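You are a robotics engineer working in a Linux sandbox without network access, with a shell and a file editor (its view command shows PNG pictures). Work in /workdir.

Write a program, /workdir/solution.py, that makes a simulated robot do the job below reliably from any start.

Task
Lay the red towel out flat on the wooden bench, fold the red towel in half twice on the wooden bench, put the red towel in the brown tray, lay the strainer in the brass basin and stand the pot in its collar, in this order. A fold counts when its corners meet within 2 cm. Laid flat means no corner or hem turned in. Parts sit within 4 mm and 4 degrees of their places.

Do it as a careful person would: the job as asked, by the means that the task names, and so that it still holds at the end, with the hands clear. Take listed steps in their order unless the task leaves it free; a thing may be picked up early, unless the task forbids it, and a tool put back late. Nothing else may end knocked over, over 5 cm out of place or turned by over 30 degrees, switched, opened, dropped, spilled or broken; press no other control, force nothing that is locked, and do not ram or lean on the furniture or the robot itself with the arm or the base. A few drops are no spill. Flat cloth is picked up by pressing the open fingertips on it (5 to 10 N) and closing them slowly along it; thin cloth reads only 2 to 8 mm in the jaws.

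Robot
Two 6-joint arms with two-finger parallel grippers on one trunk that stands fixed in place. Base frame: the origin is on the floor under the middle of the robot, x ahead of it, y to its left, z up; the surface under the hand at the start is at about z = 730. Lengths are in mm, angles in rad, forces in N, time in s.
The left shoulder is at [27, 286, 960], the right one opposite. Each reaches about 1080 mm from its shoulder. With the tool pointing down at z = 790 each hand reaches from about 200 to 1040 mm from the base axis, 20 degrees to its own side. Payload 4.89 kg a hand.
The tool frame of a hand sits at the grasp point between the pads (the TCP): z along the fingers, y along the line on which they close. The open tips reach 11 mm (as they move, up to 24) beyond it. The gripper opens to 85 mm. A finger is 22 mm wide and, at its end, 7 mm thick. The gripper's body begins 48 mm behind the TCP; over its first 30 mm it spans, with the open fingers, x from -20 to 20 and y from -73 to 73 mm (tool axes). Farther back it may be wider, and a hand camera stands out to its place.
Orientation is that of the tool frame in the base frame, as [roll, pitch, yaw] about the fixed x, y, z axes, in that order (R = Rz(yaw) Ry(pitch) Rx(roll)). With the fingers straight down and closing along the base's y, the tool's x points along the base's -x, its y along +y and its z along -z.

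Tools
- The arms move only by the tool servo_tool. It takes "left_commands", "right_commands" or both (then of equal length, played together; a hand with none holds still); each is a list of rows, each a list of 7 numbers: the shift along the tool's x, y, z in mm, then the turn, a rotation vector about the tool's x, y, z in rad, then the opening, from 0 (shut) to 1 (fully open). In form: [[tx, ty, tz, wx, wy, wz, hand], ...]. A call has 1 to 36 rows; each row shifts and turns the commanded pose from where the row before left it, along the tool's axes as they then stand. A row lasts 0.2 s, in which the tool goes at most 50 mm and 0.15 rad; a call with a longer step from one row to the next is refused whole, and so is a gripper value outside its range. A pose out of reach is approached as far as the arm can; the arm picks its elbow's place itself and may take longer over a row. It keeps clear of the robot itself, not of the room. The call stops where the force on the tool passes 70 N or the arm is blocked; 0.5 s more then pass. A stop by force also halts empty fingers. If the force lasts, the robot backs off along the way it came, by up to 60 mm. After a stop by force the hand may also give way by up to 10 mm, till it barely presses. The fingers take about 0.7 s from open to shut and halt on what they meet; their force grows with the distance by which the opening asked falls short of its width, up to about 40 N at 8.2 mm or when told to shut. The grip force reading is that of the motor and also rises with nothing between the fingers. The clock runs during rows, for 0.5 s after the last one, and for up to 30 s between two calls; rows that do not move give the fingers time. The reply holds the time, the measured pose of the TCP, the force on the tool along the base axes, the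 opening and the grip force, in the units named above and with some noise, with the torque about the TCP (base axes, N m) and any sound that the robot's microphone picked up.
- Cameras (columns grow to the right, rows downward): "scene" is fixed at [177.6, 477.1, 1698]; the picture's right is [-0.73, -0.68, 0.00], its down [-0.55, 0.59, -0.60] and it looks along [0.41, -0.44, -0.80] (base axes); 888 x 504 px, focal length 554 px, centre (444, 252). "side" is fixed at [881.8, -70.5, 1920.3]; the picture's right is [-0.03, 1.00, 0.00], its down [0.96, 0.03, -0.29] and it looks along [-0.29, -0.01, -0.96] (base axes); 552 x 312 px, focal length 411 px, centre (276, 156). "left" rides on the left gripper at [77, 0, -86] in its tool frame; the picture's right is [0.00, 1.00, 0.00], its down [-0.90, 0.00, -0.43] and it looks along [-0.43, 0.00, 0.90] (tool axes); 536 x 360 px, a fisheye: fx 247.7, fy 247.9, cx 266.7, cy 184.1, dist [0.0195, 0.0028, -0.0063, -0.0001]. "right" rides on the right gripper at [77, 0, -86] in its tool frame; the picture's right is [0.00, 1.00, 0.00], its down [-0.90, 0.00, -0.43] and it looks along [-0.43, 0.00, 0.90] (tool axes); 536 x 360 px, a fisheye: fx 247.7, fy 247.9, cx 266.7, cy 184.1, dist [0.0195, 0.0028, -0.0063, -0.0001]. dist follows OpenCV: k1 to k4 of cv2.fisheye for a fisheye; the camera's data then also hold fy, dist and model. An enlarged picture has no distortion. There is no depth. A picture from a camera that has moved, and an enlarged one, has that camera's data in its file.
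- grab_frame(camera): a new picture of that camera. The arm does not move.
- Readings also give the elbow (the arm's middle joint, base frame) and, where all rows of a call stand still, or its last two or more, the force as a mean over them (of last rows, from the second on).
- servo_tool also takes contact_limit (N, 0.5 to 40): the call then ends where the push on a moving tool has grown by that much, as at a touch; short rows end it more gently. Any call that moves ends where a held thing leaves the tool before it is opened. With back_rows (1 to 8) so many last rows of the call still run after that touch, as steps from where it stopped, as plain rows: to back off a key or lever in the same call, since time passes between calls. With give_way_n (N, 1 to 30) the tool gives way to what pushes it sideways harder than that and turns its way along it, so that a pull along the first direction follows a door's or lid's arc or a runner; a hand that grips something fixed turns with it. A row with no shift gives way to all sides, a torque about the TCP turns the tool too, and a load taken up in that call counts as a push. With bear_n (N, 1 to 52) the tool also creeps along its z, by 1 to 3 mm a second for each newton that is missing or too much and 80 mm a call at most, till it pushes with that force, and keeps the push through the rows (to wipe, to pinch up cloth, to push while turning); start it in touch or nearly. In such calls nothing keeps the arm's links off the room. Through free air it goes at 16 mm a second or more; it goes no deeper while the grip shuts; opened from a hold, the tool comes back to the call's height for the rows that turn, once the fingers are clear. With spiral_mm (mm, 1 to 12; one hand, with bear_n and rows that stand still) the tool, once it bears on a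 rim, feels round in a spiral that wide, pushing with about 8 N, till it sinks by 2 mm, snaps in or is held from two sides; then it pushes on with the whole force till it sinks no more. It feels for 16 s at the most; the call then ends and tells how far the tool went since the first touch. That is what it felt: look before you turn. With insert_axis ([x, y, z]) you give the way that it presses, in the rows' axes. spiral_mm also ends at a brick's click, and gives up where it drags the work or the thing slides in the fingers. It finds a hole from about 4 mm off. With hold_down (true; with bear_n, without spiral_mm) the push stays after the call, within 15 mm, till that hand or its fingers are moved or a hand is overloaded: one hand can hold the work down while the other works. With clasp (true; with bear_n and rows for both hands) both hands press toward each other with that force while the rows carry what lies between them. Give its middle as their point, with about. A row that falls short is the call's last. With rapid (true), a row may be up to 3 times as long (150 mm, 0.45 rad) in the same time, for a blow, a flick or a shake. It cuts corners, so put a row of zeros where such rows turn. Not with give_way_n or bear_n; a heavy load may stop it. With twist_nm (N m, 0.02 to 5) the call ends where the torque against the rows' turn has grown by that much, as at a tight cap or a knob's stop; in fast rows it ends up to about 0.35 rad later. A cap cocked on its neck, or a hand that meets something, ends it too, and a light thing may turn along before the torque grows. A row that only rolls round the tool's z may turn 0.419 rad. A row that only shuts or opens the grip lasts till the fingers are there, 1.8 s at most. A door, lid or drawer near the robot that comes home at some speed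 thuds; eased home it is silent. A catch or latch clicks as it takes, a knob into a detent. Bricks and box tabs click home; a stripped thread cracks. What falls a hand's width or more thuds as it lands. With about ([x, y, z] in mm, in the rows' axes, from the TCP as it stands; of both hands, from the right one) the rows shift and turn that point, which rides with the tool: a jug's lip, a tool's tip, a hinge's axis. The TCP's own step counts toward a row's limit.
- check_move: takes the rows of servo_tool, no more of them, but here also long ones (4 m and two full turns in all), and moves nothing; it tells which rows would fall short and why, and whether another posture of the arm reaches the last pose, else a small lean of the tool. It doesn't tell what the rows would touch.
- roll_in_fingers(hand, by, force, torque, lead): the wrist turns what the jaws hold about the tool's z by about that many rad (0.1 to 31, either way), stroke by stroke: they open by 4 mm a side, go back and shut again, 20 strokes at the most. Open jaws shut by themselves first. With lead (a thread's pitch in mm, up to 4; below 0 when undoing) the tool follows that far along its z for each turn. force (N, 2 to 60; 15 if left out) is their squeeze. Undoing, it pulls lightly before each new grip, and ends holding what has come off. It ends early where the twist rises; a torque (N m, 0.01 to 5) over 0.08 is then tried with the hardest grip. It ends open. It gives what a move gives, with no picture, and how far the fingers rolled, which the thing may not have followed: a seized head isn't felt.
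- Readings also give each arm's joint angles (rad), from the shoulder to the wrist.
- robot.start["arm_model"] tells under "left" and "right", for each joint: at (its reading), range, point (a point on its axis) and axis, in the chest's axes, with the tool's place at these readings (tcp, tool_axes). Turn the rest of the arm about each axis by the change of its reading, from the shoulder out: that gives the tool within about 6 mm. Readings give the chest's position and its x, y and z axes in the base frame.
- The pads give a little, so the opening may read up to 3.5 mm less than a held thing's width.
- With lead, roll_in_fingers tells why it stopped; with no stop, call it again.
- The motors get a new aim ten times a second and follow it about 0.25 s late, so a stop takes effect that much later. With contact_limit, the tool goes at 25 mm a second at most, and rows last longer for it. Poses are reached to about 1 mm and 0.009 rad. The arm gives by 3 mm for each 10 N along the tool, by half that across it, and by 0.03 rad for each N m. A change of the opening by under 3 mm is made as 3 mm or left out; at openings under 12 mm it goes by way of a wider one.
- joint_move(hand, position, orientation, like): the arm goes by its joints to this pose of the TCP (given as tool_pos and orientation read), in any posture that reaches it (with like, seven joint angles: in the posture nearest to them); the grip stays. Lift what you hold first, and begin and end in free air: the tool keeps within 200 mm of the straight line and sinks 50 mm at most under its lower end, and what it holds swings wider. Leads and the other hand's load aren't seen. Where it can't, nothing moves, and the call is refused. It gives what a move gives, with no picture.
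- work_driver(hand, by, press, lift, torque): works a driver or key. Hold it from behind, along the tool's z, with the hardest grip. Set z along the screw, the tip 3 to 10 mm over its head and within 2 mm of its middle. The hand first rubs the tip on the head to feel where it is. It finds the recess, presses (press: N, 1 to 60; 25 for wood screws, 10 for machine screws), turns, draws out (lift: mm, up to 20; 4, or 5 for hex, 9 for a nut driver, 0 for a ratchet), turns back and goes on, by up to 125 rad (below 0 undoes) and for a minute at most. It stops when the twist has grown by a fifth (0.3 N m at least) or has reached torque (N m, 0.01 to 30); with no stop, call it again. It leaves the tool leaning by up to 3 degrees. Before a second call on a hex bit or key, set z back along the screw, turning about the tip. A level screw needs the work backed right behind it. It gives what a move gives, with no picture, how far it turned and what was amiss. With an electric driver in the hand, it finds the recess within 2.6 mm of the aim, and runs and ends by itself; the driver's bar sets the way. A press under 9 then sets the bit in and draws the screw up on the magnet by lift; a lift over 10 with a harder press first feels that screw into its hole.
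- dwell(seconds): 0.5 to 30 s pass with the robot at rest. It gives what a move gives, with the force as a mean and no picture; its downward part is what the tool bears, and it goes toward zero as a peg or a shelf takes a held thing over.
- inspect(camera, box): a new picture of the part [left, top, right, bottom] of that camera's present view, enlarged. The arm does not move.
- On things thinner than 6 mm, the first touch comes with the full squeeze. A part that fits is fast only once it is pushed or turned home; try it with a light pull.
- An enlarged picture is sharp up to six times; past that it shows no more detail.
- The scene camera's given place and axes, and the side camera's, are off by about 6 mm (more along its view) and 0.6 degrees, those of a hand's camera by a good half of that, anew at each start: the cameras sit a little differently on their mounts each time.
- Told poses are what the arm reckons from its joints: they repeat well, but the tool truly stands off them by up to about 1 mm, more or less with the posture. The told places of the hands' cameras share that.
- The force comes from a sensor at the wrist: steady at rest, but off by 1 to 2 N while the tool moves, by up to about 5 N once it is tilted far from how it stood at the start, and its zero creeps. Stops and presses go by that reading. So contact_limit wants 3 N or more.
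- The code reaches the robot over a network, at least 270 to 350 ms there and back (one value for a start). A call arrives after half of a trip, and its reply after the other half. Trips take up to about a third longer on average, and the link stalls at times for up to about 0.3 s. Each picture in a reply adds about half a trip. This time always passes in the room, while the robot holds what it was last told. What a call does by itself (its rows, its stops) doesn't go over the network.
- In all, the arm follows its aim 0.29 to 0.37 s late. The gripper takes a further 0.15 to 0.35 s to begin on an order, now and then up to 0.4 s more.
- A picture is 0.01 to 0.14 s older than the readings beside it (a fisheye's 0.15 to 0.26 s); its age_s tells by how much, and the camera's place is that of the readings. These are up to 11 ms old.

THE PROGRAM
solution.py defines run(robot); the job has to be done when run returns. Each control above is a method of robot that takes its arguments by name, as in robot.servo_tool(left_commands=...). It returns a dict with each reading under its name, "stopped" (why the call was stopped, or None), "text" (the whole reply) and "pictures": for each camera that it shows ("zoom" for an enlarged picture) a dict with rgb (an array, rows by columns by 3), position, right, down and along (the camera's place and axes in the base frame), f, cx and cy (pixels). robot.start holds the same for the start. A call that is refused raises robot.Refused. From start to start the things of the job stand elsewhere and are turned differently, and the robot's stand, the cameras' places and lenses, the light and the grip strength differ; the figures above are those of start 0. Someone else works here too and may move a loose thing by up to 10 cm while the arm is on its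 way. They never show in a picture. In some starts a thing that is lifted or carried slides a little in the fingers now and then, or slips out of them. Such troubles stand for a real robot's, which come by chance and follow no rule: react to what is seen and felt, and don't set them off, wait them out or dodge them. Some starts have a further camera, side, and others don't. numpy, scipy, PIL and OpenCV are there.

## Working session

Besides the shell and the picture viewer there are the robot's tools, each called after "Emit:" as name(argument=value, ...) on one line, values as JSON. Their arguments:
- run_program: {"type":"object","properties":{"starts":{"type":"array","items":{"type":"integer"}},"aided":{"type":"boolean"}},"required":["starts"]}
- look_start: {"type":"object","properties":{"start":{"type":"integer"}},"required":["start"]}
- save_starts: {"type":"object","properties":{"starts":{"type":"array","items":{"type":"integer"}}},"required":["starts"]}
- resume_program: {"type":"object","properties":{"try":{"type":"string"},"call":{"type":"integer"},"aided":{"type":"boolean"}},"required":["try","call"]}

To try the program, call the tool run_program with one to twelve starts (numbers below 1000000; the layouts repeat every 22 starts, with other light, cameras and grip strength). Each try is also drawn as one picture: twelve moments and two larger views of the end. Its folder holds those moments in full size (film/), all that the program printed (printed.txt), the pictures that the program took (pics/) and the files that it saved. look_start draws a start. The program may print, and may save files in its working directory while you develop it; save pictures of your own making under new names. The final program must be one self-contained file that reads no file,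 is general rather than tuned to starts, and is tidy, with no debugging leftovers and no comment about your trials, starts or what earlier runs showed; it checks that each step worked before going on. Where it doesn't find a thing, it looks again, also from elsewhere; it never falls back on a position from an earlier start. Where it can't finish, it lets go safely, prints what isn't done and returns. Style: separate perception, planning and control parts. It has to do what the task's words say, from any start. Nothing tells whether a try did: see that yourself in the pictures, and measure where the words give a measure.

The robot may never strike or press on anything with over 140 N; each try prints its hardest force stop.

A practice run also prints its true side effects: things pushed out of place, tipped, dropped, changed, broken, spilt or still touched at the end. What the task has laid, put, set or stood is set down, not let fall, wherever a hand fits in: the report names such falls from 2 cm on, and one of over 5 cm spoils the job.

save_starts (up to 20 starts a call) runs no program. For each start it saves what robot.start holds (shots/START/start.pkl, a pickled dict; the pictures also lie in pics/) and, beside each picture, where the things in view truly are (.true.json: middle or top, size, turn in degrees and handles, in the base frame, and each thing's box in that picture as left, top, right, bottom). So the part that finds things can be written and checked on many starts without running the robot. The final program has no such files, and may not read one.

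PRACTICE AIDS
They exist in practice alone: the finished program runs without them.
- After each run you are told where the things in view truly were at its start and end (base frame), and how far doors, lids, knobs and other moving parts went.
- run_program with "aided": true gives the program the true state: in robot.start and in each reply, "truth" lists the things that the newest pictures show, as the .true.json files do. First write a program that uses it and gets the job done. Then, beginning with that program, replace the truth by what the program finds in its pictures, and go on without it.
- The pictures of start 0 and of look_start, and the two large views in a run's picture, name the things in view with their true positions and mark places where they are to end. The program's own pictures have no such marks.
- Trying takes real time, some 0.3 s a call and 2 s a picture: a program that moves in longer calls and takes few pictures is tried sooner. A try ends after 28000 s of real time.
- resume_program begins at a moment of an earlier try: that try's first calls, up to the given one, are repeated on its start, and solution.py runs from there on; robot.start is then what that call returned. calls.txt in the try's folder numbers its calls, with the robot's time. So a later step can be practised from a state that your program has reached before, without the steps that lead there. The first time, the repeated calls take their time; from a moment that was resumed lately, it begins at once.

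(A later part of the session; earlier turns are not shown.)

```bash
cd /workdir && cat src/22_towel.py src/30_reach.py
```

```text
# ---------------------------------------------------------------------------
# Perception: the towel
# ---------------------------------------------------------------------------

def towel_mask(view, tray):
    """The red checks and the pale stripes round them, or None where there are none."""
    light, red, yellow = view.wood()
    checks = view.morph(view.seen & (view.red > red + 0.42) & (view.yellow < yellow - 0.17), cv2.MORPH_OPEN, 2)
    stripes = view.morph(checks, cv2.MORPH_CLOSE, 12) & ~checks
    if checks.sum() * view.res ** 2 < 1000 or not stripes.any():
        return None
    unlike_wood = yellow - view.yellow + 0.3 * np.maximum(view.red - red - 0.1, 0)
    mask = (unlike_wood > 0.6 * np.median(unlike_wood[stripes])) & view.seen
    # Glare on the bench and the tray's floor are pale too, but less pink, and the floor is darker than the cloth by it.
    glow, pink = view.light + view.red - light - red, view.red - view.yellow - red + yellow
    cloth_glow = view.blur(glow * checks, 12) / (view.blur(checks, 12) + 1e-6)
    by_pink = view.morph(view.morph(pink > 0.18, cv2.MORPH_CLOSE, 8), cv2.MORPH_DILATE, 3)
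    mask &= np.where(tray.clearance(view.xy) < 5, (glow > cloth_glow - 0.14) | (pink > 0.33), (glow > -1.2) & by_pink)
    mask = checks | (mask & view.morph(checks, cv2.MORPH_DILATE, 24))
    mask = view.morph(view.morph(mask, cv2.MORPH_OPEN, 1), cv2.MORPH_CLOSE, 3)
    labels, count = ndimage.label(view.morph(ndimage.binary_fill_holes(mask), cv2.MORPH_OPEN, 2))
    return labels == 1 + np.argmax(ndimage.sum(checks, labels, range(1, count + 1)))


@dataclass(eq=False)
class Tip:
    """A point of the outline that juts out. hems: how well each of its sides follows the weave."""
    index: int
    xy: np.ndarray
    sides: np.ndarray
    hems: np.ndarray

    @property
    def inward(self):
        return unit(self.sides.sum(0))

    @property
    def angle(self):
        return float(np.arccos(np.clip(self.sides[0] @ self.sides[1], -1, 1)))

    @property
    def cornerness(self):
        return float(self.hems.mean() * np.exp(-((self.angle - np.pi / 2) / 0.45) ** 2))


class Towel:
    """The towel as seen from above. The outline has a point for each mm."""

    def __init__(self, view, mask):
        self.view, self.mask = view, mask
        self.share = mask.sum() * view.res ** 2 / (LONG * SHORT)
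        self.middle = view.xy[mask].mean(0)
        self.whole = not (mask & ~ndimage.binary_erosion(view.seen, iterations=3, border_value=1)).any()
        rings = cv2.findContours(mask.astype(np.uint8), cv2.RETR_EXTERNAL, cv2.CHAIN_APPROX_NONE)[0]
        ring = ndimage.gaussian_filter1d(view.place(max(rings, key=len)[:, 0, ::-1]), 1.5, axis=0, mode='wrap')
        ring = np.vstack([ring, ring[:1]])
        run = np.r_[0, np.cumsum(np.linalg.norm(np.diff(ring, axis=0), axis=1))]
        self.outline = np.stack([np.interp(np.arange(0, run[-1]), run, axis) for axis in ring.T], 1)
        along_x, along_y = np.gradient(view.red)
        slope = (along_x + 1j * along_y) * view.morph(mask, cv2.MORPH_ERODE, 3)
        self.contrast = np.abs(slope) ** 2
        self.weave = self.contrast * np.exp(4j * np.angle(slope))
        self.tips = self.find_tips()

    def follows_weave(self, points, way):
        """1 where the checks at these points run along way or across it, -1 where on the bias."""
        weave = self.view.sample(self.weave, points).sum() / (self.view.sample(self.contrast, points).sum() + 1e-9)
        return float((weave * np.exp(-4j * heading(way))).real)

    def axes(self):
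        """The two ways in which the checks run, the one nearer to x first."""
        return direction(np.angle(self.weave.sum()) / 4 + np.array([0, np.pi / 2]))

    def size(self):
        return np.ptp(np.percentile(self.outline @ self.axes().T, [4, 96], axis=0), axis=0)

    def diagonals(self):
        """The ways out to the corners of an oblong outline, by [low or high end] of each of the axes."""
        return unit(np.array(list(product((-1, 1), repeat=2))) @ self.axes()).reshape(2, 2, 2)

    def corners(self):
        reach = self.diagonals() @ self.outline.T
        weights = np.exp(2 * (reach - reach.max(-1, keepdims=True)))
        return weights @ self.outline / weights.sum(-1, keepdims=True)

    def find_tips(self):
        ring = self.outline @ [1, 1j]
        bend = np.mean([np.angle((np.roll(ring, -k) - ring) * np.conj(ring - np.roll(ring, k))) for k in (12, 28)], 0)
        tips = []
        for index in np.flatnonzero((bend == ndimage.maximum_filter1d(bend, 41, mode='wrap')) & (bend > 0.5)):
            sides, hems = [], []
            for sign in (-1, 1):
                points = self.outline[(index + sign * np.arange(5, 40)) % len(ring)]
                way = unit(points[-8:].mean(0) - points[:8].mean(0))
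                sides.append(way)
                hems.append(self.follows_weave(points[:, None] + np.outer(np.arange(4, 18), sign * perp(way)), way))
            tips.append(Tip(index, self.outline[index], np.array(sides), np.array(hems)))
        return tips


class Checks:
    """The grid of checks that fits the towel's upper face; it may bend like a polynomial of this degree."""
    PITCH = 33.5

    def __init__(self, towel, degree):
        self.towel, view = towel, towel.view
        self.xy, self.red, body, self.inner = (layer[::3, ::3] for layer in (
            view.xy, view.red, *(view.morph(towel.mask, cv2.MORPH_ERODE, rim) for rim in (3, 1 + 7 * degree))))
        self.counts, self.strength = map(np.array, zip(*(self.count(way, degree) for way in towel.axes())))
        redness = np.cos(2 * np.pi * self.counts).min(0)
        checks, stripes = body & (redness > 0.45), body & (redness < -0.45)
        is_red = self.red > (np.median(self.red[checks]) + np.percentile(self.red[stripes], 70)) / 2
        self.sure, self.amiss = checks | stripes, (checks & ~is_red) | (stripes & is_red)

    def count(self, way, degree):
        """The running number of checks along way, and how strongly the picture shows them."""
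        inner, turn = self.inner, 2j * np.pi
        red = (self.red - self.red[inner].mean()) * inner
        x, y = np.moveaxis((self.xy - self.towel.middle) / 200, -1, 0)
        warps = np.stack([x ** i * y ** j for i in range(degree + 1) for j in range(degree + 1 - i)][1:], -1)
        count = self.xy @ way / self.PITCH
        wave = ndimage.gaussian_filter(red * np.exp(-turn * count), 5) * inner
        steps = np.concatenate([(np.roll(wave, 1, axis) * wave.conj())[inner] for axis in (0, 1)])
        terms = np.concatenate([(np.roll(warps, 1, axis) - warps)[inner] for axis in (0, 1)])
        fit = np.linalg.lstsq(terms * abs(steps)[:, None], np.angle(steps) * abs(steps), rcond=None)[0]
        count += warps @ fit / (2 * np.pi)
        wave = red * np.exp(-turn * count)
        ripple = np.angle(ndimage.gaussian_filter(wave, 7) / wave.sum()) if degree > 1 else 0
        return count + (np.angle(wave.sum()) + ripple) / (2 * np.pi), abs(wave.sum()) / abs(red).sum()

    def at(self, xy):
        view = self.towel.view
        return np.array([view.sample(counts, view.low + (xy - view.low) / 3) for counts in self.counts])

    def disorder(self, xy=(0, 0), radius=np.inf):
        """The share of the face, within radius of xy, that breaks the grid: another layer shows there."""
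        near = np.linalg.norm(self.xy - xy, axis=-1) < radius
        return self.amiss[near].sum() / (self.sure[near].sum() + 1)


@dataclass
class Flap:
    """A place of the outline beyond which depth mm of cloth are missing: turned in, over or under."""
    xy: np.ndarray
    outward: np.ndarray
    depth: float


class Sheet:
    """A towel that lies mostly open. Counting its checks tells which part of the cloth each outline point is."""
    CHECKS = np.array([8.82, 12.32])
    HEM_PHASE = np.array([0.28, 0.19])
    SIZE = CHECKS * Checks.PITCH
    CORNERS = SIZE * [[0, 0], [0, 1], [1, 1], [1, 0]]

    def __init__(self, towel):
        self.towel, self.checks = towel, Checks(towel, 3)
        counts = self.checks.at(towel.outline)
        short_first = np.argsort(np.ptp(counts, axis=1))
        self.axes = towel.axes()[short_first]
        self.cloth = Checks.PITCH * np.stack(list(map(self.from_hem, counts[short_first], self.CHECKS, self.HEM_PHASE)), 1)
        self.regular = self.checks.strength.min() > 0.33 and all(np.ptp(self.cloth, axis=0) < self.SIZE + 35)
        self.flaps = self.find_flaps()
        self.missing = sum(flap.depth for flap in self.flaps)
        self.worst = max((flap.depth for flap in self.flaps), default=0.0)

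    @staticmethod
    def from_hem(counts, total, phase):
        """The counts from the place where the first hem must be, whichever way round the pattern lies."""
        hems = (np.floor(counts.min()) + np.arange(-5, 4)[:, None] + [phase, -(phase + total) % 1]).reshape(-1, 1)
        beyond = np.maximum(hems - counts, counts - hems - total)
        on_hem = np.maximum((abs(beyond) < 0.07).sum(1) - 60, 0)
        off_centre = abs(hems[:, 0] + total / 2 - counts.mean())
        return counts - hems[np.argmax(on_hem - (beyond > 0.12).sum(1) - off_centre)]

    def flap_at(self, place):
        """The cloth that is missing between the outline and this place on the towel's rim."""
        nearest = np.argmin(np.linalg.norm(self.cloth - place, axis=1))
        depth = -cv2.pointPolygonTest(self.cloth.astype(np.float32), tuple(map(float, place)), True)
        normal = np.trunc(2.001 * (place / self.SIZE - 0.5))
        outward = unit(max(depth, 0) * unit(place - self.cloth[nearest]) + 6 * normal)
        rounding = np.interp(np.linalg.norm(self.CORNERS - place, axis=1).min(), [0, 25], [5, 0])
        return Flap(self.towel.outline[nearest], outward @ self.axes, depth - rounding)

    def find_flaps(self):
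        rim = np.vstack([np.linspace(self.CORNERS[k - 1], self.CORNERS[k], 30, endpoint=False) for k in range(4)])
        flaps = []
        for flap in sorted(map(self.flap_at, rim), key=lambda flap: -flap.depth):
            if flap.depth > 7.5 and all(dist(flap.xy, other.xy) > max(45, other.depth) for other in flaps):
                flaps.append(flap)
        return flaps

    def flaps_on_top(self):
        """Those that may lie on top: at the far hem, which lands first, only those that break the grid of checks."""
        return [flap for flap in self.flaps
                if flap.outward[0] < 0.3 or self.checks.disorder(flap.xy, flap.depth + 12) > 0.06]


def read_sheet(towel):
    sheet = Sheet(towel) if towel.share > 0.72 else None
    return sheet if sheet and sheet.regular else None


def middle_line(towel, axis):
    """The two ends of the line that has as many checks before it as behind it, along this axis of the towel."""
    counts = Checks(towel, 2).at(towel.outline)
    counts -= np.percentile(counts, [10, 90], axis=1).mean(0)[:, None]
    return towel.outline[[np.argmin(abs(counts[axis]) + (side * counts[1 - axis] < 0)) for side in (-1, 1)]]


def is_folded(towel, times):
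    """Whether the towel has the size that so many folds give it, and one even layer on top."""
    excess = np.sort(towel.size()) - [SHORT / 2, LONG / times]
    return all(abs(excess - 5) < 22) and towel.share * 2 ** times > 0.85 and Checks(towel, 1).disorder() < 0.04 * times


def corner_heights(from_left, from_right, parallax):
    """How high the corners stand, by two views in which each mm of height shifts them by parallax along y."""
    shift = (from_right.corners() - from_left.corners())[..., 1]
    return (shift - shift.min()) / parallax


def find_towel(picture, bench, tray, res=1.0):
    view = Map(picture, bench.low - [45, 0], bench.high - 3, res)
    mask = towel_mask(view, tray) if view.seen.any() else None
    return None if mask is None else Towel(view, mask)


# ---------------------------------------------------------------------------
# Planning: reach
# ---------------------------------------------------------------------------

def arm_base(hand):
    return np.array([60.0, 420.0 * SIDE[hand], 960.0])


def wrist_frame(hand, pose):
    """The wrist as seen from the arm's base, the way the arm points, and the wrist's middle axis."""
    along = pose.axes()[:, 2]
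    wrist = pose.tcp() - 242 * along - arm_base(hand)
    out = direction(heading(wrist) + SIDE[hand] * np.arcsin(min(1.0, 134 / np.hypot(*wrist[:2]))))
    return wrist, out, unit(np.cross(along, [*perp(out), 0]))


def wrist_place(hand, pose):
    """How far out and how far up from the shoulder the forearm must end for this pose."""
    wrist, out, middle_axis = wrist_frame(hand, pose)
    end = wrist - 100 * middle_axis
    return end[:2] @ out, end[2]


def wrist_roll(hand, pose):
    """The angle of the arm's last joint."""
    _, out, middle_axis = wrist_frame(hand, pose)
    x, y, _ = middle_axis @ pose.axes()
    rough = pose.yaw - heading(out)
    return rough + wrap(np.arctan2(-y, -x) - rough)


def stretch(hand, pose):
    return float(np.hypot(*wrist_place(hand, pose)))


def overreach(hand, pose):
    """1 where the pose is too far for the arm, -1 where it is too near, else 0."""
    return int(stretch(hand, pose) > 805) - int(wrist_place(hand, pose)[0] < 170)


def too_far(hand, xy):
    """By how many mm the upright hand falls short of this place on the bench."""
    return max(0.0, stretch(hand, Pose(xy, 0.0)) - 790)


def meets_shelf(pose, bench):
    """Whether the wrist would be as high and as far back as the shelf over the bench."""
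    wrist = pose.tcp() - 242 * pose.axes()[:, 2]
    return bench is not None and wrist[2] > BENCH_Z + 610 and wrist[0] > bench.low[0] + 485


def within_reach(hand, pose, bench):
    """The same fingertip place, with the hand leant as little as brings it into reach."""
    out = unit(pose.xy - arm_base(hand)[:2])
    for _ in range(25):
        excess = int(meets_shelf(pose, bench)) or overreach(hand, pose)
        if not excess:
            break
        pose = pose.tipped(0.05 * excess * out)
    roll = wrist_roll(hand, pose)
    return pose.but(yaw=pose.yaw + np.clip(roll, -2.9, 2.9) - roll)


def easy_yaw(hand, xy):
    """The yaw at which the wrist's last joint is in the middle of its range."""
    out = xy - arm_base(hand)[:2]
    return heading(out) + SIDE[hand] * 134 / np.linalg.norm(out)


def yaw_for(closing, near=0.0):
    """The yaw nearest to near at which the fingers close along this line."""
    return near + wrap(heading(closing) - np.pi / 2 - near, np.pi)


def untwisted(hand, poses):
    """The poses of one grip, all turned by the same half turns, so that the last joint has most room."""
    choices = [[pose.but(yaw=pose.yaw + turns * np.pi) for pose in poses] for turns in range(-2, 3)]
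    return min(choices, key=lambda choice: max(abs(wrist_roll(hand, pose)) for pose in choice))


def eye_pose(xy, height, yaw=0.0, slant=0.0, lean=-0.12):
    """A pose whose camera is this high and sees xy that far ahead of straight down, past the fingers."""
    pose = Pose(np.zeros(2), 0.0, yaw, lean * direction(yaw))
    return pose.shifted(at_height(xy - height * np.tan(slant) * direction(yaw), height) - pose.camera())
```

```bash
cd /workdir && cat src/32_cloth.py src/40_control.py
```

```text
# ---------------------------------------------------------------------------
# Planning: the towel
# ---------------------------------------------------------------------------

TRAIL = 0.6
DIAGONAL = 425.0
ROOM = 55.0
STEPS = 40


@dataclass
class Leg:
    """A straight move of one or both hands, in rows of at most step mm, and no fewer than rows."""
    goals: dict
    step: float = 44.0
    rows: int = 1


def alter(poses, **changes):
    return {hand: pose.but(**changes) for hand, pose in poses.items()}


@dataclass(frozen=True)
class Pinch:
    """One finger stands on the cloth, bite mm inward of xy; the other sweeps the edge up to it."""
    xy: np.ndarray
    inward: np.ndarray
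    bite: float = 42.0
    yaw: float = 0.0

    def turned(self, near):
        return replace(self, yaw=yaw_for(self.inward, near))

    def open(self, h):
        gap = self.bite + 15
        return Pose(self.xy + self.inward * (self.bite - gap / 2), h, self.yaw, gap=gap)

    def shut(self, h):
        return Pose(self.xy + self.inward * self.bite, h, self.yaw, gap=0.0)


def letting_go(poses):
    """Open the hands a little, without a leaning one's lower finger going down, and draw them back."""
    poses = {hand: pose.but(gap=24.0, h=pose.h + 10 * abs(pose.axes()[2, 1])) for hand, pose in poses.items()}
    return [Leg(poses, rows=3), Leg({hand: pose.backed(70) for hand, pose in poses.items()})]


def work_spot(bench, tray, parts):
    """Where both hands reach the open towel, well to the left of everything else."""
    taken = max(tray.xy[1] + tray.SIZE[1] / 2, *(part.xy[1] + part.radius + 55 for part in parts))
    return np.array([max(bench.low[0] + 230, 580), min(max(taken + 295, 40), bench.high[1] - 240)])


def too_far_for_both(ends):
    return min(too_far('left', a.xy) + too_far('right', b.xy) for a, b in permutations(ends))


def best_hem(towel, tips):
    """The two tips most likely to be the ends of one hem, a long one if possible, or None."""
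    ends = far_ends(tips)
    axis = ends[1].xy - ends[0].xy
    scores = {}
    for tip, other in permutations(tips, 2):
        a, b = tip.xy, other.xy
        if not 250 < dist(a, b) < 435 or too_far_for_both((tip, other)):
            continue
        band = np.linspace(a, b, 100)[:, None] + np.outer(np.arange(-25, 26, 2), perp(unit(b - a)))
        weave = towel.follows_weave(band, b - a)
        aside = abs((a - b) @ perp(unit(axis)))
        beside_diagonal = (np.linalg.norm(axis) > DIAGONAL and other in ends and aside > 125
                           and min(dist(a, end.xy) for end in ends) > 200)
        if beside_diagonal or (tip.cornerness > 0.35 and weave > 0.3):
            scores[tip, other] = (tip.cornerness + 0.7 * other.cornerness + 0.5 * weave + 0.5 * beside_diagonal
                                  - abs(dist(a, b) - LONG) / 300)
    return max(scores, key=scores.get, default=None)


def far_ends(tips):
    return max(combinations(tips, 2), key=lambda pair: dist(pair[0].xy, pair[1].xy))


def fetching(towel, scene):
    """A pinch on the towel's face, as far as can be from the tray's rim and from the brass parts."""
    places = towel.view.xy[towel.view.morph(towel.mask, cv2.MORPH_ERODE, 15)]
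    room = np.min([abs(scene.tray.clearance(places)), *(part.clearance(places) for part in scene.parts.values())], 0)
    return Pinch(places[np.argmax(np.minimum(room, 70) - places[:, 0] / 100)] - [12, 0], np.array([1.0, 0.0])).turned(-0.5)


def trail_path(hand, spot):
    """Hang the towel from one hand and draw it out along the bench; its tail is then a corner."""
    way = np.array([0.0, SIDE[hand]])
    top = Pose(spot - 300 * way, 520, 0.0, -way, 0.0)
    return [Leg({hand: top}), Leg({hand: top}, rows=2),
            Leg({hand: top.but(xy=spot - 200 * way, h=440)}, step=30),
            Leg({hand: top.but(xy=spot + 245 * way, h=12, lean=-TRAIL * way)}, step=35)]


class Spread:
    """Hang the towel between both hands, swing it out and lay it down toward the robot."""

    def __init__(self, pinches, spot, middle):
        self.spot = spot
        turned_over = perp(unit(pinches[0].xy + pinches[1].xy - 2 * middle))

        def cost(pair):
            left, right = (pinch.xy for pinch in pair)
            return (right - left) @ (0.2 * turned_over + [0, 1]) + 20 * (too_far('left', left) + too_far('right', right))

        given = dict(zip(HANDS, min(permutations(pinches), key=cost)))
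        turn = wrap(np.pi / 2 - heading(given['left'].xy - given['right'].xy))
        self.pinches, self.hanging, self.landing = {}, {}, {}
        for hand, pinch in given.items():
            link = unit(given[OTHER[hand]].xy - pinch.xy)
            twist = turn + wrap(heading(facing(perp(link), pinch.inward)) - heading(pinch.inward))
            slant = -SIDE[hand] * np.clip(np.arcsin(pinch.inward @ link), 0, 1.0)
            yaw, xy = yaw_for(pinch.inward), spot + [-120, 170 * SIDE[hand]]
            taking, self.hanging[hand], self.landing[hand] = untwisted(hand, [
                Pose(pinch.xy, 0.0, yaw), Pose(xy + [350, 0], 330, yaw + twist, (0.0, 0.8 * slant), 0.0),
                Pose(xy, 0.0, yaw + twist + slant, TRAIL * direction(slant), 0.0)])
            self.pinches[hand] = replace(pinch, yaw=taking.yaw)

    def both(self, poses, x, h, span):
        return {hand: pose.but(xy=self.spot + [x, SIDE[hand] * span / 2], h=h) for hand, pose in poses.items()}

    def raised(self):
        span = dist(*(pinch.shut(0).xy for pinch in self.pinches.values()))
        return Leg(self.both(self.hanging, 60, 340, max(span - 30, 200)))

    def stretched(self):
        return Leg(self.both(self.hanging, 60, 340, 525), step=4)

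    def fling(self, span):
        """The legs that get ready, the quick ones that swing the free hem out, and those that lay the held one down."""
        drop = np.clip(LONG * SHORT / (span + 55) - 38, 225, 360)
        x = 10 - drop / 2
        ready = self.both(self.hanging, x + drop - 195, drop + 70, span)
        return ([Leg(ready), Leg(ready, rows=3)],
                [Leg(self.both(self.hanging, x + drop + ahead, drop + up, span), step)
                 for ahead, up, step in ((-135, 70, 31), (75, 40, 72), (-85, -110, 75))],
                [Leg(self.both(self.landing, x + 25, 22, span), step=30), Leg(self.both(self.landing, x, 10, span), step=20)])


@dataclass
class Stroke:
    """One finger stands on the cloth; the other slides outward and back as the hand opens to these gaps.
    rise is the slope by which it goes more lightly."""
    stand: np.ndarray
    outward: np.ndarray
    gaps: np.ndarray
    rise: float = 0.0

    def ends(self):
        return self.stand + np.outer([0, max(self.gaps)], self.outward)

    def legs(self, hand):
        yaw = yaw_for(self.outward, easy_yaw(hand, self.stand))

        def at(gap, h):
            half = gap / 2 + 7
            lean = max(0.35 / half + half / 4000, self.rise)
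            return {hand: Pose(self.stand + self.outward * gap / 2, h + half * lean, yaw, self.outward * lean, gap)}

        return [Leg(at(0, 45), rows=4), Leg(at(0, 12)), Leg(at(0, -1), step=6), *(Leg(at(gap, -1)) for gap in self.gaps),
                Leg(at(self.gaps[-1], -1)), Leg(at(self.gaps[-1], 45))]


def sweeping(stand, outward, rise=0.0):
    """The stroke that sweeps out a flap that lies on top."""
    return Stroke(stand, outward, np.linspace(14, 76, 10), rise)


def uncurling(corner, outward):
    """The stroke that presses down a corner that stands up, bends it the other way and lays it out again."""
    return Stroke(corner - 49 * outward, outward, np.r_[14:47:6, 46, 46, 40:3:-6, 4, 4, 14:71:8])


def hem_to_turn(sheet, scene):
    """Pinches at the ends of the hem by which an open towel is best laid down anew."""
    corners = list(map(sheet.flap_at, sheet.CORNERS))

    def cost(k):
        ends = corners[k - 1], corners[k]
        hindered = too_far_for_both(ends) + sum(max(0, ROOM - scene.clearance(end.xy)) for end in ends)
        return sum(max(end.depth, 27) - end.xy[0] / 25 for end in ends) + 45 * (k % 2 == 0) + 20 * hindered

    best = min(range(4), key=cost)
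    return [Pinch(end.xy, unit(unit(np.sign(sheet.axes @ (sheet.towel.middle - end.xy)) @ sheet.axes) - 0.3 * end.outward))
            for end in (corners[best - 1], corners[best])]


@dataclass(frozen=True)
class Ridge:
    """Both fingers draw the cloth in alike, so that it rises to a ridge at xy."""
    xy: np.ndarray
    yaw: float

    def open(self, h):
        return Pose(self.xy, h, self.yaw, gap=38.0)

    def shut(self, h):
        return Pose(self.xy, h, self.yaw, gap=0.0)


class FirstFold:
    """Lift the towel by the ends of its long middle line, let the halves hang together before the bench and draw
    them up over its edge. The strip's right end stays on the tray's corner, where a finger can get under it."""
    ALONG = direction(np.pi / 2 - 0.06)
    WAY = -perp(ALONG)

    def __init__(self, towel, bench, tray):
        right, left = middle_line(towel, 0)
        along = unit(left - right)
        self.pinches = {hand: Ridge(xy - 18 * SIDE[hand] * along, yaw_for(perp(along), -0.5 * SIDE[hand]))
                        for hand, xy in zip(HANDS, (left, right))}
        on_tray = tray.place([-4, 122])
        self.ends = {'right': on_tray, 'left': on_tray + (dist(left, right) - 36) * self.ALONG}
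        self.middle = on_tray + 180 * self.ALONG - 55 * self.WAY
        self.edge = on_tray[0] - bench.low[0]

    def before_end(self, by, h, lean=TRAIL):
        return {hand: Pose(self.ends[hand] - by * self.WAY, h + (hand == 'right') * Tray.RIM,
                           yaw_for(self.WAY, pinch.yaw), -lean * self.WAY, 0.0) for hand, pinch in self.pinches.items()}

    def before_edge(self, h, lean):
        x = self.ends['right'][0] - self.edge - 30
        return {hand: pose.but(xy=np.array([x, pose.xy[1]]), h=h) for hand, pose in self.before_end(0, 0, lean).items()}

    def legs(self):
        return [Leg({hand: pinch.shut(175) for hand, pinch in self.pinches.items()}, step=20),
                Leg(self.before_edge(180, 0.3), step=25), Leg(self.before_edge(180, 0.3), rows=3),
                Leg(self.before_edge(75, 0.3), step=25)]

    def laid(self):
        return [Leg(self.before_end(self.edge - 40, 35), step=15), Leg(self.before_end(20, 20), step=18),
                Leg(self.before_end(0, 12), step=10)]


class SecondFold:
    """Take the strip's raised end flat between the fingers, by its corners, and lay these on the other two."""
    LEAN = 0.95
    ALLOWANCE = np.array([0.0, 6.0])

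    def __init__(self, strip, tray):
        corners = strip.corners()
        self.corner, self.goal = strip.view.raised(corners[0, 0], Tray.RIM), corners[0, 1]
        self.way, self.entry = unit(self.goal - self.corner), tray.axes()[1]
        x, y = tray.local(self.corner)
        self.possible = -150 < x < -97 and 85 < y < 125
        self.under = tray.place([max(x + 22, -87), 131])
        self.held = self.jaws(3, 28, 0.0)
        across = -perp(self.way)
        offset = np.array([across, -self.way]) @ (self.held.xy - self.corner) + self.ALLOWANCE
        self.end = Pose(self.goal + offset @ [across, self.way], 22, yaw_for(self.way), -self.LEAN * self.way, 0.0)
        self.middle = self.goal + 75 * across - 100 * self.way
        self.hand = min(HANDS, key=lambda hand: max(stretch(hand, pose) for pose in (self.held, self.end)))

    def jaws(self, ahead, h, gap=34.0):
        """The leaning hand, placed by the tip of its lower pad."""
        xy = self.under + (ahead + gap / 2 * np.cos(self.LEAN)) * self.entry
        return Pose(xy, h + gap / 2 * np.sin(self.LEAN), yaw_for(self.entry), self.LEAN * self.entry, gap)

    def taking(self):
        low = Tray.FLOOR + 6.5
        steps = ((self.jaws(-60, 100), 44), (self.jaws(-52, low + 12), 30), (self.jaws(-52, low), 8),
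                 (self.jaws(-8, low), 10), (self.jaws(0, 21), 5))
        return [*(Leg({self.hand: pose}, step) for pose, step in steps),
                Leg({self.hand: self.held}, rows=6), Leg({self.hand: self.held}, rows=2)]

    def turning(self):
        """An arc that ends to one side of the goal; the last bit then draws the upper half out smooth."""
        aside, legs = self.end.but(xy=self.end.xy - 30 * perp(self.way) - 3 * self.way), []
        for share in np.linspace(0.05, 1, 20):
            pose = self.held.toward(aside, 0.3 - 0.3 * np.cos(np.pi * share) + 0.4 * share)
            lean = self.LEAN * np.clip(1.6 - 3.2 * share, -1, 1) * self.way
            legs.append(Leg({self.hand: pose.but(h=pose.h + 135 * np.sin(np.pi * share), lean=lean)}))
        return [*legs, Leg({self.hand: self.end}, step=8)]


def stowing(packet, tray):
    """A pinch on the folded towel's spine, and the legs that draw it by that over the rim and into the tray."""
    near, far = packet.corners()[:, 0]
    pinch = Pinch(near + 66 * unit(far - near), perp(unit(far - near)), 20.0).turned(0.0)

    def at(y, h, lean, step=15):
        return Leg({'right': Pose(tray.place([-6, y]), h, tray.yaw, lean * tray.axes()[1], 0.0)}, step)

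    return pinch, [Leg({'right': pinch.shut(20)}, step=10), at(min(tray.local(pinch.xy)[1], 200), 44, 0.9),
                   at(80, 42, 0.9), at(-10, 42, 0.5), at(-80, 40, 0.3), at(-96, 15, 0.25, step=10)]


# ---------------------------------------------------------------------------
# Control
# ---------------------------------------------------------------------------

def retry(times, step, recover):
    for remaining in reversed(range(times)):
        try:
            return step()
        except Trouble:
            recover()
            if not remaining:
                raise


class Arms:
    def __init__(self, robot, bench=None):
        self.robot, self.bench = robot, bench
        self.reading = robot.start
        self.aim = {}
        for hand in HANDS:
            xy = np.array(self.reading[hand + '_tool_pos'][:2])
            self.aim[hand] = Pose(xy, 0.0, easy_yaw(hand, xy), gap=min(self.opening(hand), FULL_GAP))

    def opening(self, hand):
        return self.reading[hand + '_finger_gap']

    def holds(self, hand, width):
        self.reading = self.robot.dwell(seconds=1.0)
        return self.opening(hand) > width

    def force(self, hand):
        return np.array(self.reading[hand + '_wrist_force'])

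    def pose(self, hand):
        axes = Rotation.from_euler('xyz', self.reading[hand + '_orientation']).as_matrix()
        tcp = np.array(self.reading[hand + '_tool_pos'])
        pose = self.aim[hand].but(yaw=easy_yaw(hand, tcp[:2])).with_axes(axes)
        return pose.shifted(tcp - pose.tcp())

    def poses(self, hands=HANDS):
        return {hand: self.pose(hand) for hand in hands}

    def waypoints(self, legs):
        way = {hand: [self.pose(hand)] for hand in HANDS if any(hand in leg.goals for leg in legs)}
        for leg in legs:
            goals = {hand: within_reach(hand, goal, self.bench) for hand, goal in leg.goals.items()}
            ends = {hand: (poses[-1], goals.get(hand, poses[-1])) for hand, poses in way.items()}
            count = leg.rows
            for start, goal in ends.values():
                change = goal.vector() - start.vector()
                count = max(count, np.linalg.norm(change[:3]) / leg.step, dist(start.tcp(), goal.tcp()) / max(leg.step, 45),
                            (abs(change[3]) + np.hypot(*change[4:6])) / 0.14)
            count = int(np.ceil(count))
            for hand, (start, goal) in ends.items():
                way[hand] += [start.toward(goal, (k + 1) / count) for k in range(count)]
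        return way

    @staticmethod
    def row(start, goal):
        back = start.axes().T
        turn = Rotation.from_matrix(back @ goal.axes()).as_rotvec()
        opening = 0.0 if goal.squeeze else np.clip(goal.gap / FULL_GAP, 0, 1)
        return [float(v) for v in (*back @ (goal.tcp() - start.tcp()), *turn, opening)]

    def go(self, *legs, **options):
        """Play the legs. Returns whether a touch that was asked for ended them."""
        way = self.waypoints([leg if isinstance(leg, Leg) else Leg(leg) for leg in legs])
        for first in range(0, max(map(len, way.values())) - 1, 36):
            part = {hand: poses[first:first + 37] for hand, poses in way.items()}
            rows = {hand + '_commands': list(map(self.row, poses, poses[1:])) for hand, poses in part.items()}
            try:
                self.reading = self.robot.servo_tool(**rows, **options)
            except self.robot.Refused as refusal:
                raise Trouble(f'a move was refused: {refusal}') from refusal
            stopped = self.reading['stopped']
            short = 'out of reach' in self.reading['text']
            self.aim.update({hand: poses[0 if stopped or short else -1] for hand, poses in part.items()})
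            if stopped and 'as much as was asked' in stopped:
                return True
            if short or stopped:
                raise Trouble(stopped or 'a pose was out of reach')
        return False

    def press(self, poses, newtons):
        """Set the fingertips down on the bench; returns the poses that push with that force."""
        free = {hand: self.force(hand)[2] for hand in poses}
        self.go(Leg(alter(poses, h=12), step=30), Leg(alter(poses, h=0.5), step=6))
        return {hand: pose.but(h=self.pose(hand).h + 0.3 * (self.force(hand)[2] - free[hand] - newtons))
                for hand, pose in poses.items()}
```

```bash
cd /workdir && cat src/42_eyes.py src/44_scene.py src/50_towel.py src/70_run.py; cat dev/e66.py
```

```text
class Eyes:
    """The hand cameras. mount holds how far each sits off its told place: a shift, then a turn."""

    def __init__(self, robot, arms):
        self.robot, self.arms = robot, arms
        self.mount = {hand: np.zeros(6) for hand in HANDS}
        self.first = {hand: (robot.start['pictures'][hand], arms.pose(hand)) for hand in HANDS}

    def finished(self, hand, picture):
        return dict(remounted(picture, self.mount[hand]), clear=clear_of_fingers(picture, self.arms.pose(hand)))

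    def shift(self, hand, by):
        """Correct the camera's place by this much in the base frame, as the hand now stands."""
        picture, then = self.first[hand]
        axes = np.array([picture['right'], picture['down'], picture['along']])
        if np.linalg.norm(by) < 18:
            self.mount[hand][:3] += axes @ then.axes() @ self.arms.pose(hand).axes().T @ [*by, 0]

    def frame(self, hand):
        return self.finished(hand, self.robot.grab_frame(camera=hand)['pictures'][hand])

    def close_up(self, hand, points):
        """An enlarged picture that takes in these points."""
        (picture, then), now = self.first[hand], self.arms.pose(hand)
        pixels = project(picture, then.tcp() + (points - now.tcp()) @ now.axes() @ then.axes().T)
        size = np.array(picture['rgb'].shape[1::-1])
        low = np.clip(pixels.min(0), [60, 0], size - [120, 60])
        high = np.clip(pixels.max(0), low + 60, size - [60, 0])
        reply = self.robot.inspect(camera=hand, box=[int(v) for v in (*low, *high)])
        return self.finished(hand, reply['pictures']['zoom'])


class Scene:
    """Where the bench, the tray and the brass parts were last seen."""

    def __init__(self, arms, eyes):
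        self.arms, self.eyes = arms, eyes
        self.bench, self.tray, self.parts = None, None, {}

    def search(self, hand, poses, finders):
        """Look from one pose after another, till each of the finders has found its thing."""
        found = dict.fromkeys(finders)
        for pose in poses:
            self.arms.go({hand: pose})
            picture = self.eyes.frame(hand)
            found = {name: found[name] or finder(picture) for name, finder in finders.items()}
            if all(found.values()):
                return found
        raise Trouble('not in sight: the ' + ', the '.join(name for name in found if not found[name]))

    def over_bench(self, *places):
        return [eye_pose(self.bench.low + place[:2], 400, place[2]) for place in places]

    def find_bench(self):
        poses = [eye_pose(np.array(xy), 480, lean=-0.3) for xy in ((430, 330), (380, 120), (520, 540))]
        self.bench = self.arms.bench = self.search('left', poses, {'bench': find_bench})['bench']

    def find_tray(self, *poses):
        poses = poses or self.over_bench((140, 370, 0), (250, 500, 0), (260, 300, -1))
        self.tray = self.search('right', poses, {'tray': partial(find_tray, bench=self.bench)})['tray']
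        return self.tray

    def find_towel(self):
        poses = self.over_bench((300, 1020, 0), (300, 760, 0), (520, 950, 0))
        return self.search('left', poses, {'towel': partial(find_towel, bench=self.bench, tray=self.tray, res=2.0)})['towel']

    def find_parts(self, *parts):
        poses = self.over_bench((380, 350, 0), (470, 330, -1.3), (300, 480, 0), (480, 560, -1.3))
        finders = {part.name: partial(spot_part, bench=self.bench, part=part) for part in parts}
        self.parts.update(self.search('right', poses, finders))

    def survey(self):
        self.find_bench()
        self.find_parts(BASIN, STRAINER, POT)
        self.find_tray()
        first, second = (self.find_tray(eye_pose(self.tray.xy, 450, yaw)) for yaw in (-np.pi / 2, np.pi / 2))
        self.eyes.shift('right', (first.xy - second.xy) / 2)
        self.tray = replace(second, xy=(first.xy + second.xy) / 2)

    def clearance(self, xy):
        return np.min([thing.clearance(xy) for thing in (self.tray, *self.parts.values())], 0)


# ---------------------------------------------------------------------------
# The job: the towel
# ---------------------------------------------------------------------------

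class TowelWork:
    """folds: how often the towel has been folded; turns: how often the open towel was laid down anew."""

    def __init__(self, arms, eyes, scene):
        self.arms, self.eyes, self.scene, self.bench = arms, eyes, scene, scene.bench
        self.spot = self.last_held = self.last_seen = work_spot(scene.bench, scene.tray, scene.parts.values())
        self.parked = {'left': Pose(self.spot + [-60, 470], 250), 'right': Pose(self.bench.low + [280, 200], 280)}
        self.folds = self.turns = self.misses = 0

    def hand_for(self, xy):
        return 'right' if stretch('left', Pose(xy, 0.0)) > 770 or xy[1] < self.spot[1] - 250 else 'left'

    def look_at(self, xy, yaw=0.0, aside=0.0, hand=None):
        hand = hand or ('left' if xy[1] > self.spot[1] - 200 else 'right')
        self.arms.go({**self.parked, hand: eye_pose(xy + [0, aside], 500 - abs(aside) / 3, yaw)})
        return find_towel(self.eyes.close_up(hand, circle(xy, 330)), self.bench, self.scene.tray)

    def look(self):
        towel = self.look_at(self.last_seen) or self.look_at(self.scene.find_towel().middle)
        for yaw in (0.0, np.pi / 2, -np.pi / 2):
            if towel and not towel.whole:
                towel = self.look_at((towel.outline.min(0) + towel.outline.max(0)) / 2, yaw)
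        if not towel:
            raise Trouble('the towel is not in sight')
        return towel

    def calibrate(self, towel):
        """Seen from one place with the hand turned half round, the towel shifts by twice the camera's error."""
        first, second = (self.look_at(towel.middle, yaw, hand='left') for yaw in (-np.pi / 2, np.pi / 2))
        if first and second and first.whole and second.whole:
            self.eyes.shift('left', (first.middle - second.middle) / 2)

    def let_go(self, hands):
        self.arms.go(*letting_go(self.arms.poses(hands)))

    def recover(self):
        """Set down whatever is still held, and get the hands off the cloth."""
        arms = self.arms
        poses = {hand: pose for hand, pose in arms.poses().items() if arms.opening(hand) < 15 or pose.h < 40}
        if poses:
            shift = self.spot - np.mean([pose.xy for pose in poses.values()], 0)
            if any(pose.h > 40 for pose in poses.values()):
                over = {hand: pose.but(xy=pose.xy + shift, lean=(0, 0), gap=0.0) for hand, pose in poses.items()}
                arms.go(over, alter(over, h=35))
            self.let_go(poses)

    def take(self, pinches):
        arms = self.arms
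        above = {hand: pinch.open(110) for hand, pinch in pinches.items()}
        arms.go({**self.parked, **above})
        down = arms.press(above, min(12 + 5 * self.misses, 24))
        arms.go(down, Leg({hand: pinch.shut(down[hand].h) for hand, pinch in pinches.items()}, rows=10),
                {hand: pinch.shut(down[hand].h + 9) for hand, pinch in pinches.items()})
        if not all(1 < arms.opening(hand) < 14 for hand in pinches):
            self.misses += 1
            raise Trouble('the cloth was not caught')

    def trail(self, pinch, lift):
        hand = self.hand_for(pinch.xy)
        self.take({hand: pinch})
        self.arms.go({hand: pinch.shut(lift)}, *trail_path(hand, np.minimum(self.spot, self.bench.high - 310)))
        self.last_held, self.last_seen = self.arms.pose(hand).xy, self.spot
        self.let_go([hand])

    def span(self):
        return dist(*(pose.xy for pose in self.arms.poses().values()))

    def spread(self, towel, pinches, slack):
        """Lay the towel down from these two pinches; with slack between them, draw it taut first."""
        arms, plan = self.arms, Spread(pinches, self.spot, towel.middle)
        self.take(plan.pinches)
        arms.go(alter(arms.poses(), h=90))
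        if slack:
            arms.go(plan.raised())
            arms.go(plan.stretched(), contact_limit=4)
        ready, swing_out, land = plan.fling(self.span() - 15 * slack)
        arms.go(*ready)
        arms.go(*swing_out, rapid=True)
        arms.go(*land)
        self.last_seen = self.spot
        self.let_go(HANDS)

    def unfold(self, towel):
        tips = [tip for tip in towel.tips if self.scene.clearance(tip.xy) > 45 and not too_far(self.hand_for(tip.xy), tip.xy)]
        if len(tips) < 2:
            return self.trail(fetching(towel, self.scene), 430)
        hem, ends = best_hem(towel, tips), far_ends(tips)
        if hem or dist(ends[0].xy, ends[1].xy) > DIAGONAL:
            return self.spread(towel, [Pinch(tip.xy, tip.inward) for tip in hem or ends], slack=True)
        tip = max(tips, key=lambda tip: dist(tip.xy, self.last_held) + 150 * max(0, tip.cornerness - 0.15))
        return self.trail(Pinch(tip.xy, tip.inward).turned(0.0), 120)

    def stroke(self, strokes):
        """Make those of the strokes for which there is room."""
        strokes = [stroke for stroke in strokes if self.scene.clearance(stroke.ends()).min() > 35]
        for hand in HANDS:
            legs = [leg for stroke in strokes if self.hand_for(stroke.stand) == hand for leg in stroke.legs(hand)]
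            if legs:
                self.arms.go({**self.parked, **alter(legs[0].goals, h=100)}, *legs)

    def smooth(self, strokes):
        self.stroke(strokes)
        sheet = read_sheet(self.look())
        if not sheet:
            raise Trouble('the towel lies open no more')
        return sheet

    def sweep(self, sheet):
        """Sweep out the flaps on top for as long as that helps."""
        for margin in (18, 26, 18, 26):
            before, flaps = sheet, sorted(sheet.flaps_on_top()[:6], key=lambda flap: flap.xy[0])
            if flaps:
                sheet = self.smooth([sweeping(flap.xy - flap.outward * (max(flap.depth, 22) + margin), flap.outward)
                                     for flap in flaps])
            if before.missing - sheet.missing <= 0.3 * sum(flap.depth for flap in flaps):
                break
        return sheet

    def curls(self, towel, height):
        """A stroke for each corner that stands higher than this."""
        views = [self.look_at(towel.middle, aside=aside) for aside in (180, -180)]
        if not all(view and view.whole for view in views):
            raise Trouble('the towel is not where it was')
        standing = corner_heights(*views, parallax=360 / 440) > height
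        return list(map(uncurling, towel.corners()[standing], towel.diagonals()[standing]))

    def flatten(self, sheet):
        """Smooth the open towel. Returns it as it then lies, and whether that is flat and in place for folding."""
        sheet, leeway = self.sweep(sheet), min(self.turns, 5)
        if sheet.worst > 24 or abs(sheet.axes[1][1]) < 0.95 or dist(sheet.towel.middle, self.spot) > 70:
            return sheet, False
        curls = self.curls(sheet.towel, 11)
        for _ in range(2):
            if curls:
                sheet = self.smooth(curls)
                curls = self.curls(sheet.towel, 14 + leeway)
        return sheet, not curls and sheet.worst < 10 + leeway

    def fold_once(self, towel):
        self.scene.find_tray()
        plan = FirstFold(towel, self.bench, self.scene.tray)
        self.take(plan.pinches)
        self.arms.go(*plan.legs(), *plan.laid())
        self.folds, self.last_seen = 1, plan.middle
        self.let_go(HANDS)

    def fold_again(self, strip):
        plan, self.folds = SecondFold(strip, self.scene.tray), 0
        if not plan.possible:
            raise Trouble('the end of the strip does not lie on the rim')
        self.arms.go({OTHER[plan.hand]: self.parked[OTHER[plan.hand]]}, *plan.taking())
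        if self.arms.opening(plan.hand) <= 1:
            raise Trouble('the cloth was not caught')
        self.arms.go(*plan.turning())
        self.folds, self.last_seen = 2, plan.middle
        self.let_go([plan.hand])

    def stow(self, packet):
        self.scene.find_tray()
        pinch, legs = stowing(packet, self.scene.tray)
        self.take({'right': pinch})
        self.arms.go(*legs)
        self.last_seen = self.scene.tray.xy
        self.let_go(['right'])
        self.scene.find_tray()

    def step(self):
        """Look at the towel and do the next thing that it needs. Returns whether it lies folded in the tray."""
        towel = self.look()
        if self.folds and not is_folded(towel, self.folds):
            self.folds = 0
        if self.folds == 2:
            if self.scene.tray.clearance(towel.outline).max() < -6:
                return True
            self.stow(towel)
        elif self.folds:
            self.fold_again(towel)
        elif sheet := read_sheet(towel):
            sheet, flat = self.flatten(sheet)
            if flat:
                self.fold_once(sheet.towel)
            else:
                self.turns += 1
                self.spread(sheet.towel, hem_to_turn(sheet, self.scene), slack=False)
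        else:
            self.unfold(towel)
        return False

    def do(self):
        self.calibrate(self.look())
        for _ in range(STEPS):
            try:
                if self.step():
                    return
            except Trouble:
                self.recover()
        raise Trouble('the towel would not go as it should')


# ---------------------------------------------------------------------------
# The job as a whole
# ---------------------------------------------------------------------------

def run(robot):
    arms = Arms(robot)
    eyes = Eyes(robot, arms)
    scene = Scene(arms, eyes)
    brass = BrassWork(arms, eyes, scene)
    steps = [('finding the things', scene.survey),
             ('folding the towel and putting it in the tray', lambda: TowelWork(arms, eyes, scene).do()),
             ('laying the strainer in the basin', partial(brass.stack, STRAINER)),
             ('standing the pot in its collar', partial(brass.stack, POT))]
    for done, (_, step) in enumerate(steps):
        try:
            step()
        except Trouble as trouble:
            print(f'Stopped: {trouble}. Not done: ' + '; '.join(name for name, _ in steps[done:]) + '.')
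            return
def run(robot):
    global IDX; IDX = ORDER
    w = setup(robot, MOUNT); w.last_seen = corners()[:, :2].mean(0) + [75, -100]; t = w.look(); say('start')
    a = w.arms; H = 'right'; C = t.corners(); inward = facing(perp(unit(C[1, 0] - C[0, 0])), np.array([0, 1.])); sp = C[0, 0] + S * unit(C[1, 0] - C[0, 0])
    tail = C[0, 1] + S * unit(C[1, 1] - C[0, 1]) - BACK * inward; BOX = (147, 90, 387, 270)
    pin = Pinch(sp, inward, BITE).turned(0); w.take({H: pin}); say('took', H); tr = w.scene.tray; ax, up = tr.axes()
    R = pin.shut(14).but(lean=.7 * inward); L = Pose(tail, HL, pin.yaw, -.7 * inward, 0.); span = dist(R.xy, L.xy)
    a.go({H: R, 'left': L.backed(120)}, Leg({'left': L.but(h=30)}, 30), Leg({'left': L}, 6)); print(a.force('left')); a.pose = lambda hand: a.aim[hand]
    def J(y, h, g=0., lean=.95): return {H: Pose(tr.place([S - 75, y + g / 2 * np.cos(lean)]), h + g / 2 * np.sin(lean), tr.yaw, lean * up, g)}
    def P(y, h): return {**J(y, h), 'left': Pose(tr.place([S - 75, y + span - 4]), HL, tr.yaw, -.7 * up, 0.)}
    a.go(Leg(P(215, 42), 15), Leg(P(Y + 10, 42), 15), Leg(P(Y, 32), 8)); say('rim', H)
    a.go(Leg(J(Y, 32, G), rows=5), Leg(J(Y - 25, 24, G), 5), Leg(J(75, 11.5, G), 8)); zoom('back', 'left')
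    a.go(Leg({'left': P(Y + PULL, 0)['left']}, 6)); zoom('pulled', 'left'); zoom('pulled', H, BOX)
    a.go(Leg(J(121, 11.5, G), 10), Leg(J(128, 21, G), 5)); zoom('under', H, BOX)
    a.go(Leg(J(131, 28), rows=6), Leg(J(131, 28), rows=2)); zoom('shut', H, BOX)
    a.go({'left': a.pose('left').but(h=60)}, {'left': w.parked['left']}); say('off', H)
    a.go(Leg(J(80, 36), 15), Leg(J(-10, 36, 0, .6), 15), Leg(J(-70, 36, 0, .4), 15), Leg(J(-88, 15, 0, .4), 10)); say('in', H)
    w.let_go([H]); a.go(w.parked); scn('end', tr.xy, 160, hand=H)
```

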